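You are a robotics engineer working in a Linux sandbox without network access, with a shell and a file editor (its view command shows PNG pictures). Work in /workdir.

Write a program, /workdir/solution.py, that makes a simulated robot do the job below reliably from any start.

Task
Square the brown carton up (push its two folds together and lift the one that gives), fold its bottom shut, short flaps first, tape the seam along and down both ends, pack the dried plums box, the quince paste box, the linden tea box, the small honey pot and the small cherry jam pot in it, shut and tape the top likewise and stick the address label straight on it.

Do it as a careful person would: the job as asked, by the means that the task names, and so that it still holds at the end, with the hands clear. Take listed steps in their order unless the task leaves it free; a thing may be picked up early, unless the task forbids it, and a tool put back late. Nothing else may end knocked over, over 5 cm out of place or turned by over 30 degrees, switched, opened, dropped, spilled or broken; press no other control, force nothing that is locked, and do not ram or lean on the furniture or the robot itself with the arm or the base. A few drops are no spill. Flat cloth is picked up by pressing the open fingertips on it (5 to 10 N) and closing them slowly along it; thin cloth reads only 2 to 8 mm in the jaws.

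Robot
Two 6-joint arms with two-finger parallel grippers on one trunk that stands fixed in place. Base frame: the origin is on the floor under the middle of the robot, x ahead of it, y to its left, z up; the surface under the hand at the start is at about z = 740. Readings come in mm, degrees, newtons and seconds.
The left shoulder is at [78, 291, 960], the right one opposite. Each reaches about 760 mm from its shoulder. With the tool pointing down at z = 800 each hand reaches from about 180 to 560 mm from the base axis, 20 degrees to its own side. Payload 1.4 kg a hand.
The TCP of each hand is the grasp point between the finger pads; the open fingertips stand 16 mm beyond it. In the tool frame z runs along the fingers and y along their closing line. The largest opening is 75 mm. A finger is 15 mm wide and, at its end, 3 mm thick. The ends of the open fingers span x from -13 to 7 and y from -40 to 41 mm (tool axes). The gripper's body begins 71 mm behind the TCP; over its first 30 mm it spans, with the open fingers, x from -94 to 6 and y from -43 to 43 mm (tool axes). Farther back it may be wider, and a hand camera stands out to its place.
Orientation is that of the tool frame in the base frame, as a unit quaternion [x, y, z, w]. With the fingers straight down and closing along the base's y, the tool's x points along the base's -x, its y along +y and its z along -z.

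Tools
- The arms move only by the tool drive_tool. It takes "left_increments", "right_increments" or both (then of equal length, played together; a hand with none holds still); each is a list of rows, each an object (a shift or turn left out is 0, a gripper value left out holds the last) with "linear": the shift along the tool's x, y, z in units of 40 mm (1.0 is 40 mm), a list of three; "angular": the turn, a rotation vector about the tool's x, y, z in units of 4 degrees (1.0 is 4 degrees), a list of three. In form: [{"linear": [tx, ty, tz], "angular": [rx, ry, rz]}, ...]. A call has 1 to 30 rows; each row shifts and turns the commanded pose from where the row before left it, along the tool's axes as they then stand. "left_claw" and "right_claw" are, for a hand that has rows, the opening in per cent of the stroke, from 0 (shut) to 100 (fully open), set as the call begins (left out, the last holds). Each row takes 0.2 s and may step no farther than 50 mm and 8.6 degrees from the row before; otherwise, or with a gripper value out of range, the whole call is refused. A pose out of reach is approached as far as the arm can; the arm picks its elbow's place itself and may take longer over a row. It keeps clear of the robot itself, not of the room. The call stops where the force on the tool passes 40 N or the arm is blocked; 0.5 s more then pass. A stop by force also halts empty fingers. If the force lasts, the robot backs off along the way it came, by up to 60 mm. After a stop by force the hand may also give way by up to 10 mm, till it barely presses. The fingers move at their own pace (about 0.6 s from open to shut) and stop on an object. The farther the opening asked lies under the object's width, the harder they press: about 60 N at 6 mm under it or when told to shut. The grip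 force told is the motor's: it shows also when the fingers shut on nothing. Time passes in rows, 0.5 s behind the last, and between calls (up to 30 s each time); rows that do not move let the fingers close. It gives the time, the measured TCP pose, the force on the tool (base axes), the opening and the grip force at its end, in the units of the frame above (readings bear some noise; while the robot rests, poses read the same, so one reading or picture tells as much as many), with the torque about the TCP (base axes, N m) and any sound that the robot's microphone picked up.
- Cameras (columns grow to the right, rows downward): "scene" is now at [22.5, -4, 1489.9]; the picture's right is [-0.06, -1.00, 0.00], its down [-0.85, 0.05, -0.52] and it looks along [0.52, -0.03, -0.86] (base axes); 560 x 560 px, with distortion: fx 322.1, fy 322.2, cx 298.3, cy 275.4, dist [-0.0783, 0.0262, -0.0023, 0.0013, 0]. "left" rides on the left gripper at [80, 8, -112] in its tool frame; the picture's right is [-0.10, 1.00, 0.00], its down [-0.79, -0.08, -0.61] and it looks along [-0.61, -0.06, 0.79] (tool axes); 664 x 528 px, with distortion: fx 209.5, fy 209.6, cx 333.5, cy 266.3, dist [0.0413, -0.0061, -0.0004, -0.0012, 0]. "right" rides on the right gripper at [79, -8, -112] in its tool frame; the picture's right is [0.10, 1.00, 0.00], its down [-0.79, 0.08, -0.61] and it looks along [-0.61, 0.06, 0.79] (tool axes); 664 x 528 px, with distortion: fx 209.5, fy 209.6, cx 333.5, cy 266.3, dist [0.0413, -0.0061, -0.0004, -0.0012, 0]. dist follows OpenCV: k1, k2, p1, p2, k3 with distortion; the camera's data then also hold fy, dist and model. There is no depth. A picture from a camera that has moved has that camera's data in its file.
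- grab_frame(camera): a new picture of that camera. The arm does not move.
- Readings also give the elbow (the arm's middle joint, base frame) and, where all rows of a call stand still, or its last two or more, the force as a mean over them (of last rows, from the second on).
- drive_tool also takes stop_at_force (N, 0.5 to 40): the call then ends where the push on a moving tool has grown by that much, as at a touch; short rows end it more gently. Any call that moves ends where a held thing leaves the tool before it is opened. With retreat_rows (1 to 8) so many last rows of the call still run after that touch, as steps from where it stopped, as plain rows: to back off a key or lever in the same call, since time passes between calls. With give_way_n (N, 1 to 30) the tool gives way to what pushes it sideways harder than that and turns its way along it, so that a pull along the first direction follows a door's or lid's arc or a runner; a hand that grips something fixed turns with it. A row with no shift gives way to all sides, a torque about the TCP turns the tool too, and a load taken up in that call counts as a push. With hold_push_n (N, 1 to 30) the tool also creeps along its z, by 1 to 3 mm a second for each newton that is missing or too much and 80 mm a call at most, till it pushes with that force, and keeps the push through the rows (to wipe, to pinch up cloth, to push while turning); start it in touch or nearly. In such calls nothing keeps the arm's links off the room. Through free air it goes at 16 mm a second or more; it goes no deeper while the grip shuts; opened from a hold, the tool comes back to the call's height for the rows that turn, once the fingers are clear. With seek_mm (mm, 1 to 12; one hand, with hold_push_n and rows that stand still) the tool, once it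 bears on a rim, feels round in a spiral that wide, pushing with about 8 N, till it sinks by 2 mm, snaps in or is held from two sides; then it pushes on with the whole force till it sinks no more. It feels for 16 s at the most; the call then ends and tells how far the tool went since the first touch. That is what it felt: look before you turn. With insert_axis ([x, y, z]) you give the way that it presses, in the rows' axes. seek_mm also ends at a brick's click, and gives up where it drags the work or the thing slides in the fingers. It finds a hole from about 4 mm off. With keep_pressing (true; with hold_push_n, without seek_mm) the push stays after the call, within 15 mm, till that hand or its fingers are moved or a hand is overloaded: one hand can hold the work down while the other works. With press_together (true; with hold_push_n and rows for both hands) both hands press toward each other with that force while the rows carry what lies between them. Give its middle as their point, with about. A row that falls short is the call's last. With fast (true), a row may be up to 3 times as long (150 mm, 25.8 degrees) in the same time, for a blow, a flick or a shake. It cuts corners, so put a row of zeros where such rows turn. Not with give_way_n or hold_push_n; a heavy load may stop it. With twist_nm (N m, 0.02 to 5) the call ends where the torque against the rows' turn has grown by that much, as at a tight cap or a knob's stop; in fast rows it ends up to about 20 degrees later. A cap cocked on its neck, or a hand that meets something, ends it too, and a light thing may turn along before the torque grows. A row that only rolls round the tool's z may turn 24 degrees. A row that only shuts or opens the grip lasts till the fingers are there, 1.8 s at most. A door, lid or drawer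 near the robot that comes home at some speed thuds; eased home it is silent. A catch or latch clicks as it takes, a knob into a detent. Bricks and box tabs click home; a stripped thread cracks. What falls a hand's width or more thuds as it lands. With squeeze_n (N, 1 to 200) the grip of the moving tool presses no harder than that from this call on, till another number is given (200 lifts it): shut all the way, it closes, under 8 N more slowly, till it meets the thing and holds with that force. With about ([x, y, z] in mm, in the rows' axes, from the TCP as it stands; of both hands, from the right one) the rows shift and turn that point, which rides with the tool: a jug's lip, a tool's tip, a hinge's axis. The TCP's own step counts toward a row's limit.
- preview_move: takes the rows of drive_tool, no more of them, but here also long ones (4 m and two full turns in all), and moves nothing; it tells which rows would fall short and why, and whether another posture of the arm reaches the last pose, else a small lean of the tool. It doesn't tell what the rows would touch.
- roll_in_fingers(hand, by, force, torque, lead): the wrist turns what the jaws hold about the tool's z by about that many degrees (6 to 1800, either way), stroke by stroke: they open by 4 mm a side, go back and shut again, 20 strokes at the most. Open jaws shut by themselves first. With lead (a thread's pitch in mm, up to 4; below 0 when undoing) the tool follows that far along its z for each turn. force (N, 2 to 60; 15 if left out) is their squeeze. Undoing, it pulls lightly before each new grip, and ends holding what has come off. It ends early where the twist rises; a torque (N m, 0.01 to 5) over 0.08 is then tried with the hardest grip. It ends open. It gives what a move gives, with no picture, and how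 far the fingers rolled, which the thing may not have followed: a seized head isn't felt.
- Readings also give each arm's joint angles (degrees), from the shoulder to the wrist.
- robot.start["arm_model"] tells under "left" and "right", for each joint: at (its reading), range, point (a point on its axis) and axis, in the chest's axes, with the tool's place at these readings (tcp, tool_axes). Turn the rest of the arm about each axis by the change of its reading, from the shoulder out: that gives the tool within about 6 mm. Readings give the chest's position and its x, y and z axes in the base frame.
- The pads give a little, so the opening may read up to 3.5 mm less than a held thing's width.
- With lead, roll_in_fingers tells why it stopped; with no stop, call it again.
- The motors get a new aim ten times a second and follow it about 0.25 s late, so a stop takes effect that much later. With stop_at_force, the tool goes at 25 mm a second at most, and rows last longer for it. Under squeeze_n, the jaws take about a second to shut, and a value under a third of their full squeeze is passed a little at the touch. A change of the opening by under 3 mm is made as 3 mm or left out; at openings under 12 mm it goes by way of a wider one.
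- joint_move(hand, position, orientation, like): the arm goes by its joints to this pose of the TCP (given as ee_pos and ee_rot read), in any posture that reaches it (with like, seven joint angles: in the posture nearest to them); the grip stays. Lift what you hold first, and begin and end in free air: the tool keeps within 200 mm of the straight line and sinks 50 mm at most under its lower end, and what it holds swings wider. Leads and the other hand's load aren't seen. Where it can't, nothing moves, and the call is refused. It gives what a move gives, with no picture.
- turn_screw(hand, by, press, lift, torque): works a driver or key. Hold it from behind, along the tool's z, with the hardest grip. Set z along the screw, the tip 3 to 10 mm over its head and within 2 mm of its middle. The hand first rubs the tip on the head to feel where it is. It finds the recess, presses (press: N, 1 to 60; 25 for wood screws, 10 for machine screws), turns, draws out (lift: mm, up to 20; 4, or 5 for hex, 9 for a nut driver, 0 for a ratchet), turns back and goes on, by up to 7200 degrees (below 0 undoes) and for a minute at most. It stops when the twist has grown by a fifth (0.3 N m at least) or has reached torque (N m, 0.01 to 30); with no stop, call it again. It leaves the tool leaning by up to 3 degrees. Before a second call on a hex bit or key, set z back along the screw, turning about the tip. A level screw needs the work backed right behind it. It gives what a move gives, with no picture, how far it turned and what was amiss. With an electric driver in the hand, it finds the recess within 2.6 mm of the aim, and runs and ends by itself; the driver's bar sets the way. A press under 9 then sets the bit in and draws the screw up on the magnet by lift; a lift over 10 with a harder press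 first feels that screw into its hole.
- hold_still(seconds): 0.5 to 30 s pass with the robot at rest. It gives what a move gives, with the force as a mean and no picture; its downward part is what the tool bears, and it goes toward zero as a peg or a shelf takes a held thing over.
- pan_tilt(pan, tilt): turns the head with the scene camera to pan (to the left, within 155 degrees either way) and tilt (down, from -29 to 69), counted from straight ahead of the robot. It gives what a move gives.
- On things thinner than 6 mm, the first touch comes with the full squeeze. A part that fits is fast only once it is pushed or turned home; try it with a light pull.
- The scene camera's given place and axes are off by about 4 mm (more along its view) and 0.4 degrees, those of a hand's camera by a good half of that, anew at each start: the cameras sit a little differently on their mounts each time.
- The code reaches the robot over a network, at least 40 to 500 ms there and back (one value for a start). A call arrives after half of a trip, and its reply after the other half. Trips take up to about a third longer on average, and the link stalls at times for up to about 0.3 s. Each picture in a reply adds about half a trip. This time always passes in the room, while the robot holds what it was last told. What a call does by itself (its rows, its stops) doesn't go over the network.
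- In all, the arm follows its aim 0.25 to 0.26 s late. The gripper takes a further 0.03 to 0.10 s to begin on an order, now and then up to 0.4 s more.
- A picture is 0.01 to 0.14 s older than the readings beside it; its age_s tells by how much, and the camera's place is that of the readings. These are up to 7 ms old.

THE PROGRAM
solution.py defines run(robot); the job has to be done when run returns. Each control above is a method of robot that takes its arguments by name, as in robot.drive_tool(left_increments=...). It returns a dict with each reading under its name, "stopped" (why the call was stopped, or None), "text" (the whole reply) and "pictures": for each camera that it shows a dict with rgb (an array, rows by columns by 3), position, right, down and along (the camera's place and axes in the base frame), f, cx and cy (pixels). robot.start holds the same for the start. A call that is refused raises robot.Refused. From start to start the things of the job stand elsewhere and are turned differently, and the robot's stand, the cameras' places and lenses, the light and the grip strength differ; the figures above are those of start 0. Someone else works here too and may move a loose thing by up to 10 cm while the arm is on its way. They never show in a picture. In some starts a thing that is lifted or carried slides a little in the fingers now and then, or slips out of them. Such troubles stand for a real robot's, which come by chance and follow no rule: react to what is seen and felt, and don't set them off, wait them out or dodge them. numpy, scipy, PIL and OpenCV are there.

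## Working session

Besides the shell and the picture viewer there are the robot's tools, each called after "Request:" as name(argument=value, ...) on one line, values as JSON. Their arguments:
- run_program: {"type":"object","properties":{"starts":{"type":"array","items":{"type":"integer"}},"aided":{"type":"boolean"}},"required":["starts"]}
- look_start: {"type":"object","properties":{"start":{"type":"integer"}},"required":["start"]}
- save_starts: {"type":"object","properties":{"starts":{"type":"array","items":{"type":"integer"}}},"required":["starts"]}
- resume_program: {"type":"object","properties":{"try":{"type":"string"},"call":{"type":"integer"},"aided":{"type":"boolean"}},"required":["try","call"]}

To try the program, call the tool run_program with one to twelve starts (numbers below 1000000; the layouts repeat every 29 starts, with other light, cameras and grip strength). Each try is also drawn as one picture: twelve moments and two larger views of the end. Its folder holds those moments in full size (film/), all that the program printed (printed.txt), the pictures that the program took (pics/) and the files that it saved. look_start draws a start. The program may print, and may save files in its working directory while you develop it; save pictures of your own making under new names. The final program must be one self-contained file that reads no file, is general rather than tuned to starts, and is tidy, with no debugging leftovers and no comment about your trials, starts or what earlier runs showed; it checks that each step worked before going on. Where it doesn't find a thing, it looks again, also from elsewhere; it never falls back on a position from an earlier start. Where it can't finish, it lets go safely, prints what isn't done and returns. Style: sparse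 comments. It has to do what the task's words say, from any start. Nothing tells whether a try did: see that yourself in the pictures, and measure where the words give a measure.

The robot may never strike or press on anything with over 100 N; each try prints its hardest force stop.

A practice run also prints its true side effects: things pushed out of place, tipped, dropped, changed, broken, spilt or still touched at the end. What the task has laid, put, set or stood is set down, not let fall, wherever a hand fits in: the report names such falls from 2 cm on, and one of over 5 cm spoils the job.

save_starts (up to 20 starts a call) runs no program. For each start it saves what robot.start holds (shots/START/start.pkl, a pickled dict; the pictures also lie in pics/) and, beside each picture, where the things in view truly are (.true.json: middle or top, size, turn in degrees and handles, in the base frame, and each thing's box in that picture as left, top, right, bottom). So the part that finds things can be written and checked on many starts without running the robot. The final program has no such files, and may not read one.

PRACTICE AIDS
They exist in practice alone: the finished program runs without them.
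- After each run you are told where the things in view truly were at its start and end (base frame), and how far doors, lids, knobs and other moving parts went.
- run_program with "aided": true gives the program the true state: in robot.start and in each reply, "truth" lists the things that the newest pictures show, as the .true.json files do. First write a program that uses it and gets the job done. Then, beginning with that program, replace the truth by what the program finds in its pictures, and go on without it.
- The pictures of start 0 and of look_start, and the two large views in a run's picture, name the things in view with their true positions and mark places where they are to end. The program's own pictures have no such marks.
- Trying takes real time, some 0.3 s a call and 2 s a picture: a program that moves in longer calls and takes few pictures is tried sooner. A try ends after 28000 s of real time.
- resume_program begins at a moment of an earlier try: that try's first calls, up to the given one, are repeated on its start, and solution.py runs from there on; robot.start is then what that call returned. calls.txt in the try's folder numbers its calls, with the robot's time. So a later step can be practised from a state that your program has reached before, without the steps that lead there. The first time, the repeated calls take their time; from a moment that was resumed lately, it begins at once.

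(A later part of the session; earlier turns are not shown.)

```bash
cd /workdir && cat src/i_taping.py
```

```text
from h_folding import *


# ---------------------------------------------------------------- taping and turning over

ROLLER, ROLLER_RADIUS, HUB = np.array([206., -33, 29]), 12, drum(100, 26, 36.5, 53, 54)
TOP_START = ROLLER_RADIUS * np.pi / 2      # distances along the roller's way, from the first edge
TOP_END = TOP_START + 2 * OUTSIDE[0]
LAST_WALL, TAIL = TOP_END + TOP_START, 47
CORNER_WIDTH, TURNING_HEIGHT, SQUEEZE = 62, TABLE + 198, 10


def tape_way(distance):
    """The roller's axis and the way that it presses, in the carton's frame."""
    normal = turn(Y, np.interp(distance, [0, TOP_START, TOP_END, LAST_WALL], [0, 90, 90, 180])) @ X
    along = np.interp(distance, [TOP_START, TOP_END], [-OUTSIDE[0], OUTSIDE[0]])
    return xyz(along, 0, OUTSIDE[2] + np.minimum(distance, 0) - np.maximum(distance - LAST_WALL, 0)) - normal * ROLLER_RADIUS, normal


def gun_at(box, distance, tilt, out=0.):
    axis, normal = tape_way(distance)
    return box @ tip_at(axis - normal * np.expand_dims(out, -1), np.c_[-Z, -X, Y] @ turn(Z, -tilt), ROLLER)


def roofs():
    """The open fingers astride the seam."""
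    along, lean, flip = ways((60, 48, 72, 82), (28, 20, 34), (180, 0))
    return tip_at(xyz(along, 0, OUTSIDE[2]), turn(Y, lean) @ DOWN @ turn(Z, flip)), np.abs(along - 60) * .15 + (lean > 28) * 3 + (flip == 0) * 8


def roofing(box, hold, heights):
    return frame(np.multiply.outer(heights, Z + box[:3, 0] * .22)) @ hold


def cornering(corner, way, share, out=0.):
    """The open fingers astride an upright edge; the hand dips toward the table before the carton is turned and after."""
    yaw, skew, flip, before, after = way
    inward = unit([-corner[0], -corner[1], 0])
    axes = turn(Z, yaw) @ pointing(inward, np.cross(Z, inward)) @ turn(Z, skew)
    middle = (OUTSIDE - np.abs(axes[..., 1]) * CORNER_WIDTH / 2) * [*corner, 0]
    return tip_at(middle, axes @ turn(Y, before * (1 - share) - after * share) @ turn(Z, flip), xyz(-1, 0, 14 + out))


def tumbling(box, goal, share, height):
    """The carton on its way to goal, turned over about a diagonal."""
    start, diagonal = spot(box), OUTSIDE * [1, -1, 0]
    step = spot(goal) - start - [0, 0, 2 * heading(diagonal)]
    step[2] = wrap(step[2], 180)
    return stand(*np.moveaxis(start + np.multiply.outer(share, step), -1, 0), height) @ frame(axes=turn(diagonal, 180 * np.asarray(share)))


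class Taper(Folder):
    taped = False

    def gun_site(self, needs, ignore=()):
        """A place for the gun, out of the carton's way."""
        gun, places = self.gun, ways(range(170, 640, 15), range(-670, -300, 15), range(-180, 180, 10)).T
        corners = np.vstack([apply(pose, HULL * half) for pose, half in gun.body])
        inmost = (stand(*places.T)[:, 1] @ np.c_[corners, np.ones(len(corners))].T).max(1)
        middles = (stand(*places.T) @ np.r_[gun.middle, 1])[:, :2]
        crowding = sum(np.linalg.norm(middles - thing.pose[:2, 3], axis=1) < 150 for thing in self.goods if thing.name in ignore)
        return self.free_site(gun, places, np.interp(inmost, [-480, -400, -200], [0, 60, 660]) + crowding * 15, needs, ignore)

    def carry_gun(self, goal):
        """To the goal, or to a place on the way if no one grasp will do for both."""
        gun, (tools, cost) = self.gun, grasps(self.gun)
        room, way = self.plan_taking(gun, [gun.pose, goal], tools, cost)
        grasp = tools[way] if room > 1 else self.choose_grasp(gun, tools, cost)
        if room <= 1:
            room, way = self.plan_taking(gun, goal, tools, cost)
            enough(room, 'set the tape gun down')
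            goal = self.gun_site([grasp, tools[way]])
        self.take_up(gun, grasp)
        self.put_down(self.right, goal)

    def plan_taping(self, box):
        upright = self.setbacks % 2 == (self.box[2, 3] == ON_FLAPS)      # easier to reach, but the roller may not bear on the last wall
        first, last = ways((5, 10, 15), (-62, -68) + (-56,) * int(upright))
        keys = ((-TAIL, first, 24), (-TAIL, first, 0), (TOP_START / 2, first, 8), (125, first, 0), (190, (first + last) / 2, 0),
                (TOP_END - 9, last, 0), (LAST_WALL, last, 4), (LAST_WALL + TAIL, last, 0), (LAST_WALL + TAIL, last, 28))
        poses, held = [gun_at(box, *key) @ TAPING_GRASP for key in keys], dict(thing=self.gun, grasp=TAPING_GRASP, width=22)
        room, way = self.pick(self.right, [(pose, solid(box)) for pose in poses], np.abs(first - 5) * .1 + np.abs(last + 62) * .4, **held)
        taking = self.balls_at(self.right, back(self.gun.set_aside @ TAPING_GRASP, np.array([0, STAND_OFF])), width=56)
        room = min(room, box_distance(taking, *solid(box, 65)[0]).min() - 3)
        if room < 0:
            return room, None, None, None
        right = self.balls_at(self.right, np.array(poses)[:, way], **held)
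        holds, cost = roofs()
        stages = [(roofing(box, box @ holds, 72), []), (box @ holds, [*solid(box), right[1], right[3]])]
        spare, roof = self.pick(self.left, stages, cost, width=75, press=20)
        axes = ATTITUDES[ATTITUDES[:, 2, 2] < -.45]
        rests = np.concatenate([tip_at(apply(box, [along, -52, OUTSIDE[2]]), axes) for along in (10, -40, 55, 92)])
        stages = [(lifted(rests, 25), [right[5]]), (rests, [*solid(box), *right[5:8] + [0, 0, 0, 6]])]
        more, rest = self.pick(self.left, stages, rests[:, 2, 2] * 4 + 4, press=12)
        if not self.creased and self.setbacks < 2:
            room = min(room, self.plan_crease(box)[0] + 4)
        return min(room, spare, more), (first[way], last[way]), box @ holds[roof], rests[rest]

    def inspect_gun(self):
        """Measures with the hand's camera how the gun sits in the fingers."""
        def seat(values):
            return nudge(frame(TAPING_GRASP[:3, 3]), values) @ frame(-TAPING_GRASP[:3, 3])

        with self.right.as_if(load=NO_LOAD):
            view, gun = self.look('right'), self.right.pose @ inverse(TAPING_GRASP)
        fits = [fit([view], lambda v: moved(gun @ seat(v), HUB), [x, 0, 0, 0, pitch, 0], [6, 1.5, 3, 1.5, 6, 1.5], 'red', (24, 16, 10, 6, 4, 3), step=3)
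                for x, pitch in ((0, 0), (12, 0), (0, 10), (0, -10))]
        values, share = next((found for found in fits if found[1] > .6), fits[0])
        if share > .6:
            self.right.hold(self.gun, inverse(seat(values)) @ TAPING_GRASP)
        if share <= .6 or (np.abs(values) > [18, 5, 10, 5, 10, 5]).any():
            raise Trouble('the tape gun has slipped in the fingers')

    def roller(self, box):
        return apply(inverse(box) @ self.right.pose @ inverse(self.right.grasp), ROLLER)

    def felt(self, box, distance, flex):
        """The carton's frame by where the pressed roller rests."""
        axis, normal = tape_way(distance)
        return box @ frame(normal * ((self.roller(box) - axis) @ normal - flex))

    def roll(self, box, distances, tilts, forces, outs=0., step=3):
        """A few rows at a time, steering the roller back to its way."""
        arm, (distances, tilts, forces, outs) = self.right, np.broadcast_arrays(np.atleast_1d(distances), tilts, forces, outs)
        (axes, normals), poses = tape_way(distances), gun_at(box, distances, tilts, outs) @ arm.grasp
        ways = normals @ box[:3, :3].T
        loads = wrench(poses, apply(box, axes), ways * forces[:, None])
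        for first in range(0, len(poses), step):
            last = min(first + step, len(poses)) - 1
            self.push((arm, poses[first:last + 1], loads[first:last + 1]), rest=0)
            arm.correct(apply(inverse(arm.grasp), ROLLER), ways[last] if forces[last] else None)
            if (self.roller(box) - axes[last]) @ normals[last] > 14:
                raise Trouble('the roller has left the carton')

    def round_edge(self, box, first, last, tilt):
        """Through the air, as a pressed roller would shoot over the edge."""
        self.roll(box, first, tilt, [1.5, 0], [0, 2], step=2)
        self.roll(box, np.linspace(first, last, 10)[1:], tilt, 0, [4, 6, 6, 6, 6, 6, 5, 4, 3])
        self.roll(box, last, tilt, [0, 0, 1, 2.5, 4], [3, 1, 0, 0, 0], step=1)

    def lay_tape(self, tilts, roof, rest):
        """One strip up a wall, along the seam and down the other wall; whether each stretch was heard to run off unbroken."""
        def stretch(*way, **options):
            before = len(self.sounds)
            self.roll(box, *way, **options)
            heard.append('rip' in self.sounds[before:])

        box, left, right, (first, last), heard = self.box, self.left, self.right, tilts, []
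        self.grip(left, 75)
        self.come(left, roofing(box, roof, 72))
        heights = np.arange(70, -1, -5)
        self.push((left, roofing(box, roof, heights), np.outer(np.interp(heights, [0, 45, 55], [20, 4, 0]), -Z)))
        if not -24 < gap(roof, left.pose)[2] < 12:
            raise Trouble('the flaps do not go down')
        self.note(box, dict.fromkeys(FLAPS, 90))
        self.seen.update(dict.fromkeys(SHORT_FLAPS, 90))
        self.come(right, gun_at(box, -TAIL, first, 24) @ right.grasp)
        self.inspect_gun()
        if self.reply['left_ft_force'][2] < 10:
            left.reset()
            self.push((left, [roof], -Z * 20))
        for force in 4, 5.5, 7:
            self.slide(right, gun_at(box, -TAIL, first, 14) @ right.grasp, mm=6)
            self.settle(right)
            self.roll(box, -TAIL, first, np.array([0, 0, 0, .25, .6, 1, 1, 1]) * force, [9, 4, 0, 0, 0, 0, 0, 0], step=2)
            touched, self.sounds = self.felt(box, -TAIL, .75 * force), []
            self.roll(touched, np.linspace(3 - TAIL, 18 - TAIL, 6), first, force)
            if 'rip' in self.sounds or force == 7:
                break
            self.roll(touched, 18 - TAIL, first, [2, 0, 0], [0, 4, 10])
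        box = touched
        self.roll(box, np.linspace(21 - TAIL, -10, 6), first, force)
        heard.append('rip' in self.sounds)
        self.round_edge(box, -10, TOP_START + 11, first)
        stretch(np.arange(TOP_START + 16, 125, 5), first, force + 2, step=4)
        self.lean_on(left, 16, 0)
        self.slide(left, lifted(left.goal, 40))
        self.park(left)
        distances = np.linspace(125, TOP_END - 9, 24)
        stretch(distances[:-4], np.interp(distances[:-4], [130, TOP_END - 9], tilts), force + 2, step=4)
        for edge in distances[-4:]:
            self.roll(box, edge, np.interp(edge, [130, TOP_END - 9], tilts), force + 2)
            if self.roller(box)[0] > OUTSIDE[0] - 15:
                break
        self.roll(box, edge, last, [3, 1], step=2)
        box = self.felt(box, edge, 1)
        self.grip(left, 0)
        self.come(left, lifted(rest, 25))
        self.slide(left, rest, mm=5)
        self.lean_on(left, 0, 12)
        self.round_edge(box, edge, LAST_WALL + 15, last)
        stretch(np.linspace(LAST_WALL + 18, LAST_WALL + TAIL, 10), last, force + min(self.setbacks, 2) / 2, step=2)
        whole = all(heard) and 'snap' not in self.sounds
        self.roll(box, LAST_WALL + TAIL, last, [3, 2, 1, 0], step=2)
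        self.roll(box, LAST_WALL + TAIL, last, 0, np.arange(4, 30, 5))
        self.lean_on(left, 12, 0)
        self.slide(left, lifted(rest, 40))
        self.park(left)
        return whole

    def tape_up(self, wish):
        gun = self.gun
        self.see_box()
        cover = self.tape_cover()
        self.sealed = cover > .4
        if self.taped and cover > .9:
            return True
        if not self.sealed:
            self.note(self.box, {flap: min(self.angles[flap], 52) for flap in LONG_FLAPS})
        plan = self.ready(self.plan_taping, wish)
        if not self.creased:
            return self.crease()
        self.see(gun)
        if self.plan_taking(gun, gun.pose, TAPING_GRASP)[0] < 1:
            gun.set_aside = self.gun_site([self.choose_grasp(gun, *grasps(gun)), TAPING_GRASP])
            return self.carry_gun(gun.set_aside)
        self.take_up(gun, TAPING_GRASP)
        self.inspect_gun()
        self.taped = self.lay_tape(*plan)
        self.setbacks += not self.taped
        self.put_down(self.right, gun.set_aside)

    def plan_turning(self, box, goal):
        turns = ways((-20, -10, 0, 10, 20), (-20, -10, 0, 10, 20), (0, 180), (0, 10, 20, 30, 40), (10, 20, 30, 40))
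        cost = np.abs(turns[:2]).sum(0) * .15 + turns[3:].sum(0) * .03
        keys = [(0, ON_FLAPS, 45), (0, ON_FLAPS, 0), *[(share, TURNING_HEIGHT, 0) for share in np.linspace(0, 1, 7)], (1, ON_FLAPS, 0), (1, ON_BOTTOM, 0), (1, ON_BOTTOM, 45)]
        room, picked = ROOMY, []
        for arm, corner in (self.left, (1, -1)), (self.right, (-1, 1)):
            stages = [(pose @ cornering(corner, turns, share, out), moved(pose, [cuboid(-OUTSIDE - Z * FLAP, OUTSIDE)]))
                      for share, height, out in keys for pose in [tumbling(box, goal, share, height)]]
            spare, way = self.pick(arm, stages, cost, excuse=24, width=CORNER_WIDTH)
            room = min(room, spare)
            picked.append((arm, corner, turns[:, way]))
            if room < 0:
                break
        return room, picked

    def turn_over(self):
        """Between the open fingers of both hands, which hold two opposite edges."""
        self.see_box()
        if not self.sealed:
            return True
        ahead = [15, 0, 62]
        room, goal = self.site(self.gauge(FOOT, ['carton'], 10), *around([420, -15, 68], (90, 150, 30)),
                               lambda pose: self.plan_turning(stand(*spot(pose) + ahead, ON_FLAPS), pose)[0])
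        enough(room, 'turn the carton over')
        picked, = self.ready(lambda box: self.plan_turning(box, goal), spot(goal) + ahead, (90, 90, 24))
        box = self.box

        def both(shares, heights, outs, forces):
            shares, heights, outs, forces = np.broadcast_arrays(np.atleast_1d(shares), heights, outs, forces)
            poses = tumbling(box, goal, shares, heights)
            self.push(*[(arm, poses @ cornering(corner, way, shares, outs), poses[:, :3, :3] @ unit(OUTSIDE * [*corner, 0]) * -forces[:, None])
                        for arm, corner, way in picked], regardless=True)
            if self.strain() < -22:
                raise Trouble('the carton has slipped from the hands')

        for arm, corner, way in picked:
            self.grip(arm, CORNER_WIDTH)
            self.come(arm, box @ cornering(corner, way, 0, 45))
        both(0, ON_FLAPS, np.linspace(38, 0, 7), 0)
        both(0, ON_FLAPS, 0, np.linspace(0, SQUEEZE, 5)[1:])
        both(0, np.linspace(ON_FLAPS, TURNING_HEIGHT, 9)[1:], 0, SQUEEZE)
        both(np.linspace(0, .5, 19)[1:], TURNING_HEIGHT, 0, SQUEEZE)
        self.sealed, self.taped, self.seen = False, False, dict.fromkeys(FLAPS, 0.)
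        self.note(lifted(goal, ON_BOTTOM - TABLE), self.seen)
        both(np.linspace(.5, 1, 19)[1:], TURNING_HEIGHT, 0, SQUEEZE)
        both(1, np.linspace(TURNING_HEIGHT, ON_BOTTOM - 3, 16)[1:], 0, SQUEEZE)
        both(1, ON_BOTTOM, 0, np.linspace(SQUEEZE, 0, 5)[1:])
        both(1, ON_BOTTOM, np.linspace(5, 45, 6), 0)
```

```bash
cd /workdir && cat src/g_hands.py
```

```text
from f_plan import *


# ---------------------------------------------------------------- taking, putting and sliding things

STAND_OFF, PINCH_WIDTH = 55, 46
LANE = {'left': 310, 'right': 370}      # things keep so far from the middle, out of the carton's way
KNUCKLE = np.array([-7, 0, -3])      # the middle of the closed fingers, a little up from their tip
TAPING_GRASP = frame([25, 0, 27], turn(Y, -17) @ DOWN @ turn(Z, 180))


def grasps(thing):
    """Tool poses in the thing's frame, and their costs."""
    if thing.weight > 2:
        along, lean = ways((12, 4, -4, -12), (35, 28, 42, 50, 20, 12, 4))
        return np.r_[frame(xyz(along, 0, 26), turn(Y, -lean) @ DOWN), [TAPING_GRASP]], np.r_[np.abs(along - 12) * .3 + np.abs(lean - 35) * .1, 2]
    yaw, lean, sway, twist, short = ways(range(0, 360, 15 if thing.round else 180), range(0, 51, 10), (0, -8, 8, -16, 16),
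                                         *[[0], [0]] if thing.round else [(0, -12, 12, -24, 24), (0, 14)])
    poses = tip_at(Z * (thing.size[2] - 6) - level(yaw) * short[:, None], turn(Z, yaw + twist) @ turn(Y, -lean) @ turn(X, sway) @ DOWN, [-3, 0, 3])
    clear = (poses[:, 2] @ ways([6], (-40, 40), [15], [1])).min(1) > 4
    return poses[clear], (np.abs(lean - 10) * .08 + np.abs(sway) * .4 + np.abs(twist) * .35 + short * .2)[clear]


def shoves(thing):
    """Pushes on its sides: the frame where the fingers bear, x pointing in, and the poses that the thing goes through."""
    for yaw, aside, count in itertools.product(range(0, 360, 30 if thing.round else 90), [0] if thing.round else (0, -.35, .35, -.7, .7), (7, 11, 15)):
        half = thing.size if yaw % 180 == 0 else thing.size[[1, 0, 2]]
        bearing, spin = frame(axes=turn(Z, yaw)) @ frame(half * [-.5, aside / 2, 1]), -aside * half[1] / 2 / 25 ** 2
        step = stand(*np.r_[level(yaw)[:2], np.degrees(spin)] * 4.5 / (1 + (spin * 25) ** 2), 0)
        yield bearing, np.array([thing.pose @ np.linalg.matrix_power(step, k) for k in range(count)])


def end_pinches():
    """Of a long flap, in its frame."""
    end, slant, flip, radius = ways((-1, 1), range(40, 111, 10), (0, 180), (58, 46))
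    return frame(xyz(97 * end, 0, radius), turn(Y, slant * end) @ DOWN @ turn(Z, flip))


def pinches(angles):
    """Of a long flap from above, and by its ends where the short flaps are out of the way."""
    along, slant, flip = ways((0, -25, 25, -50, 50), range(-45, 46, 15), (0, 180))
    tops = frame(xyz(along, 0, 50), turn(Y, slant) @ DOWN @ turn(Z, flip))
    return np.r_[tops, end_pinches()] if min(angles[flap] for flap in SHORT_FLAPS) > 55 else tops


def pressing(leans):
    """Tool axes that set the end of the fingers, which grips, on a level face."""
    yaw, lean, sway = ways(range(0, 360, 15), leans, (0, -12, 12))
    return turn(Z, yaw) @ turn(Y, -lean) @ turn(X, sway) @ DOWN, np.abs(lean) * .05 + np.abs(sway) * .15


def enough(room, what):
    if room < 0:
        raise NoRoom('there is no room to ' + what)


class Hands(Planner):
    def __init__(self, robot):
        super().__init__(robot)
        self.reserved = []

    def arm_for(self, thing):
        return self.right if thing.round or thing is self.gun else self.left

    def reach(self, arm, pose, opening, mm=STAND_OFF, thing=None):
        """To a pose along the fingers; where it is a thing's, after a last look at that."""
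        self.grip(arm, opening, squeeze_n=200)
        self.come(arm, back(pose, mm))
        if thing:
            grasp = inverse(thing.pose) @ pose
            self.confirm(arm, thing)
            pose = thing.pose @ grasp
            self.slide(arm, back(pose, mm * .6))
        self.slide(arm, pose, mm=8)
        self.settle(arm)
        if thing and (pose - arm.pose)[:3, 3] @ pose[:3, 2] > 6:
            raise Trouble('something is in the way of the fingers')
        return pose

    def release(self, arm, opening, mm=STAND_OFF):
        self.grip(arm, opening, squeeze_n=200)
        arm.hold(None)
        self.slide(arm, back(arm.goal, mm))

    def lean_on(self, arm, first, last):
        """Changes the force with which the hand presses down, where it is."""
        self.push((arm, [arm.goal] * 4, np.outer(np.linspace(first, last, 5)[1:], -Z)))

    def plan_taking(self, thing, poses, tools, cost=0., ignore=()):
        """With one and the same of the tool poses, at one pose of the thing or at several."""
        body = [(pose, half - 10 * (thing is self.gun)) for pose, half in thing.body]      # the grasps of the gun are known to fit it
        stages = [(lifted(back(pose @ tools, behind), up), [] if up else moved(pose, body))
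                  for pose in np.reshape(poses, (-1, 4, 4)) for behind, up in ((STAND_OFF, 0), (0, 0), (0, 45))]
        return self.pick(self.arm_for(thing), stages, cost, (thing.name, *ignore), excuse=35, width=75 - 19 * (thing is self.gun),
                         jump=100 if len(stages) == 3 else 360, load=NO_LOAD)

    def choose_grasp(self, thing, tools, cost=0.):
        room, way = self.plan_taking(thing, thing.pose, tools, cost)
        enough(room, 'take the ' + thing.name)
        return tools[way]

    def take_up(self, thing, grasp):
        arm, gun = self.arm_for(thing), thing is self.gun
        pose = self.reach(arm, thing.pose @ grasp, 56 if gun else 75, thing=thing)
        thing.origins.append(thing.pose)
        self.grip(arm, 0, squeeze_n=200 if gun else 15)
        arm.hold(thing, grasp)
        self.place(thing, None)
        self.check_held(arm, pose @ inverse(grasp))
        self.slide(arm, lifted(pose, 15), mm=4)
        self.slide(arm, lifted(pose, 45))
        self.check_held(arm, pose @ inverse(grasp))

    def check_held(self, arm, last=None):
        thing = arm.thing
        askew = np.abs(arm.grasp[:3, 1]) @ [0 if thing.round else 32, 0, 16]
        if not -7 < arm.width - thing.size[1] < 5 + askew:
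            self.place(thing, stand(*spot(arm.pose @ inverse(arm.grasp) if last is None else last)))
            arm.hold(None)
            raise Trouble('the %s is not in the hand' % thing.name)

    def put_down(self, arm, pose):
        thing, tool = arm.thing, pose @ arm.grasp
        self.come(arm, lifted(tool, 40))
        self.check_held(arm)
        self.slide(arm, lifted(tool, 8), lifted(tool, -2), mm=5)
        if thing is self.gun:
            self.grip(arm, 0, squeeze_n=8)      # so that it can turn in the fingers and lie flat
        arm.weight, arm.bias = 0, np.zeros(6)
        self.push((arm, [tool] * 3), regardless=True)
        self.place(thing, pose)
        self.release(arm, min(75, arm.width + 24))

    def free_site(self, thing, places, cost, needs, ignore=()):
        """A place where the thing can be set down and taken with each of some sets of grasps."""
        def judge(pose):
            return min(self.plan_taking(thing, pose, tools, ignore=ignore)[0] for tools in needs)

        arm = self.arm_for(thing)
        for tools, error in itertools.product(needs, ([10, -6, 5], [10, -6, -5], [-10, 6, 0])):
            if tools.ndim == 2:
                fits = np.minimum(*[arm.joints(lifted(stand(*(places + error).T) @ tools, mm))[1] for mm in (0, 45)]) > 4
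                places, cost = places[fits], cost[fits]
        among = self.gauge(thing.body, (thing.name, *ignore), 99, self.reserved)
        upon = self.gauge(thing.body[int(thing is self.gun):], list(self.blocks), 0)      # the gun's handle may overhang
        room, pose = self.site(lambda some: np.minimum(among(some), upon(some) - 6), places, cost, judge, 100)
        enough(room, 'set the %s down' % thing.name)
        return pose

    def drag(self, arms, places, height, holds, near=(), ignore=('carton',), pull=4., above=30.):
        """Slides something along places, or as far as the hands can, with their tips pressing on it at one of the sets of points."""
        axes, cost = pressing((-12, 0, 12, 24, 32))
        best = (-99,)
        for share, hold in itertools.product((1, .6, .35), holds):
            poses = stand(*places[:max(2, int(len(places) * share))].T, height)
            points = (poses[:, :3, :3] @ np.transpose(hold)).transpose(2, 0, 1) + poses[:, :3, 3]
            points = points[np.argsort(-points[..., 1].mean(1))]
            keys = [(0, above)] + [(k, 0) for k in np.linspace(0, len(poses) - 1, 7).astype(int)]
            nears = [moved(poses[k], near) + [screen(points[:, k].mean(0), points[0, k] - points[-1, k])] * (len(arms) - 1) for k, _ in keys]
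            picks = [self.pick(arm, [(tip_at(own[k] + Z * up, axes), blocks) for (k, up), blocks in zip(keys, nears)], cost, ignore, press=7)
                     for arm, own in zip(arms, points)]
            best = max(best, (min(picks)[0] + share * 4, points, [axes[way] for _, way in picks]), key=lambda b: b[0])
            if min(picks)[0] >= GOOD - 2:
                break
        enough(best[0] - 4, 'slide the ' + ignore[0])
        paths = [(arm, tip_at(own, way)) for arm, own, way in zip(arms, *best[1:])]
        for arm, path in paths:
            self.grip(arm, 0)
            self.come(arm, lifted(path[0], above))
        self.push(*[(arm, line(arm.goal, lifted(path[0], above / 3), 6)) for arm, path in paths])
        for arm in arms:
            self.settle(arm, times=2)
        self.push(*[(arm, line(arm.goal, path[0], 3)) for arm, path in paths])
        self.push(*[(arm, [path[0]] * 3, np.outer([2, 5, 7], -Z)) for arm, path in paths])
        moves = []
        for arm, path in paths:
            ahead = np.gradient(path[:, :3, 3], axis=0)
            moves.append((arm, path, ahead / (np.linalg.norm(ahead, axis=1, keepdims=True) + .5) * pull - Z * 7))
        self.push(*moves)
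        self.push(*[(arm, [path[-1]] * 3, np.outer([5, 2, 0], -Z)) for arm, path in paths])
        self.push(*[(arm, line(path[-1], lifted(path[-1], above))) for arm, path in paths])
        return stand(*places[len(paths[0][1]) - 1])

    def coax(self, thing):
        """Slides a thing that the fingers cannot get round to where they can, if there is such a place."""
        def judge(pose):
            if leeway(np.linspace(here, spot(pose), 12)).min() < min(leeway(here)[0] - 3, 6):
                return -10
            return min(self.plan_taking(thing, frame(short * (thing.pose - pose)[:3, 3]) @ pose, grasps(thing)[0])[0] for short in (0, .3))

        arm, here, leeway = self.arm_for(thing), spot(thing.pose), self.gauge(thing.body, [thing.name], -10)
        room, goal = self.site(leeway, *around(here, (120, 120, 0)), judge, 80)
        if room >= 0 and not np.allclose(spot(goal)[:2], here[:2]) and not self.setbacks % 2:
            step, holds = (spot(goal) - here) * [1, 1, 0], [[(x, 0, 0)] for x in ([0] if thing.round else (0, 18, -18))]
            with suppress(NoRoom):
                self.place(thing, self.drag([arm], np.linspace(here, here + step + unit(step) * 10, 16), TABLE + thing.size[2], holds, ignore=[thing.name]))
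                return True
        return self.shove(thing, leeway)

    def shove(self, thing, leeway):
        """Pushes or hooks a thing with the side of the closed fingers."""
        def keys(bearing, poses):
            return [(poses[k] @ bearing @ frame([-11 - off, 0, up]), poses[k]) for k, off, up in ((0, 12, 30), (0, 12, 0), (len(poses) // 2, 0, 0), (-1, 0, 0), (-1, 8, 30))]

        arm, tools, best = self.arm_for(thing), grasps(thing)[0], (self.plan_taking(thing, thing.pose, grasps(thing)[0])[0] + 2,)
        for bearing, poses in shoves(thing):
            if leeway(spot(poses[0]))[0] - 3 > leeway([spot(pose) for pose in poses]).min() < 6:
                continue
            gain = np.mean([self.plan_taking(thing, pose, tools)[0] for pose in poses[[-1, -3]]]) - len(poses) * .1
            if gain > best[0]:
                x, y, z = ((poses[0] @ bearing)[:3, 0] @ ATTITUDES).T
                slope = np.degrees(np.arcsin(-z)) + 17 * np.abs(y) + 35 * np.maximum(-x, 0)
                usable = (slope < 50) & (ATTITUDES[:, 2, 2] < -.45)
                axes, slope = ATTITUDES[usable], slope[usable]
                stages = [(tip_at(key[:3, 3], axes, KNUCKLE), moved(pose, thing.body)) for key, pose in keys(bearing, poses)]
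                room, way = self.pick(arm, stages, np.maximum(slope - 20, 0) * .1, [thing.name], excuse=45)
                if room > 3 and min(gain, room + 4) > best[0]:
                    best = min(gain, room + 4), [stage[0][way] for stage in stages], tip_at((poses @ bearing @ frame(-X * 11))[:, :3, 3], axes[way], KNUCKLE), poses[-1]
        if len(best) == 1:
            return False
        _, (above, beside, *_, away), path, pose = best
        self.grip(arm, 0)
        self.come(arm, above)
        self.slide(arm, beside, mm=6)
        self.settle(arm)
        self.slide(arm, *path, mm=4)
        self.place(thing, pose)
        self.slide(arm, away)
        return True

    def pinch(self, arm, pose):
        self.reach(arm, pose, PINCH_WIDTH, 50)
        if not 1.2 < self.grip(arm, 0) < 7:
            raise Trouble('the fingers have missed the flap')

    def plan_pinch(self, arm, flap, keys, grips, cost, press=0, angles=()):
        """A pinch that holds through keys (the carton's pose, the flap's angle), with the way to it and from it."""
        keys = [(*keys[0], 50, 36), (*keys[0], 0, 32)] + [(*key, 0, 3) for key in keys[1:-1]] + [(*keys[-1], 0, 30), (*keys[-1], 50, 30)]
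        stages = [(back(flap_frame(box, flap, angle) @ grips, mm), panels(box, {**self.angles, **dict(angles), flap: angle})) for box, angle, mm, _ in keys]
        room, way = self.pick(arm, stages, cost, width=[key[3] for key in keys], press=press)
        return room, grips[way]

    def carry(self, places):
        """Slides the open carton along places, or as far as a hand can, by one of its long flaps."""
        grips, best = pinches(self.angles), (-99,)
        for share, flap, arm in itertools.product((1, .6, .35), LONG_FLAPS[::-1], self.arms.values()):
            boxes = stand(*places[:max(2, int(len(places) * share))].T, self.box[2, 3])
            room, grip = self.plan_pinch(arm, flap, [(boxes[k], self.angles[flap]) for k in (0, len(boxes) // 2, -1)], grips, np.abs(grips[:, 0, 3]) * .03)
            best = max(best, (room + share * 4, arm, flap_frame(boxes, flap, self.angles[flap]) @ grip, boxes[-1]), key=lambda b: b[0])
            if room >= GOOD - 2:
                break
        room, arm, path, box = best
        enough(room - 4, 'move the carton')
        self.pinch(arm, path[0])
        self.push((arm, [*lifted(path, 2), path[-1]]))
        self.note(box)
        self.settle(arm, times=2)
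        self.release(arm, PINCH_WIDTH, 50)

    def ready(self, plan, wish, reach=(150, 180, 30), wanted=9):
        """Moves the standing carton till the plan has room, and gives the plan's details."""
        height, overhang = self.box[2, 3] - TABLE, (4, 10) if self.box[2, 3] == ON_FLAPS else (15, 30)      # at rest and on its way
        leeway = self.gauge(FOOT, ['carton'], overhang[0], self.reserved)
        for least in np.minimum([9, 5, 3, 3, -99], wanted):
            room, *details = plan(self.box)
            fit = min(room, leeway(spot(self.box))[0] + 12)
            if fit >= least:
                break
            better, goal = self.site(leeway, *around(wish, reach), lambda pose: plan(lifted(pose, height))[0])
            if better < max(fit + 2, 0):
                break
            places = self.way(self.gauge(FOOT, ['carton'], overhang[1]), self.box, goal)
            if self.sealed:
                pairs = [[(x, y, 0), (-x, -y, 0)] for x, y in ((90, 0), (85, 45), (85, -45))]
                body = [cuboid(-OUTSIDE - Z * OUTSIDE, OUTSIDE * [1, 1, 0])]
                self.note(lifted(self.drag([self.left, self.right], places, self.box[2, 3] + OUTSIDE[2], pairs, body), height))
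            else:
                self.carry(places)
            self.see_box()
        enough(room, 'work on the carton')
        return details
```

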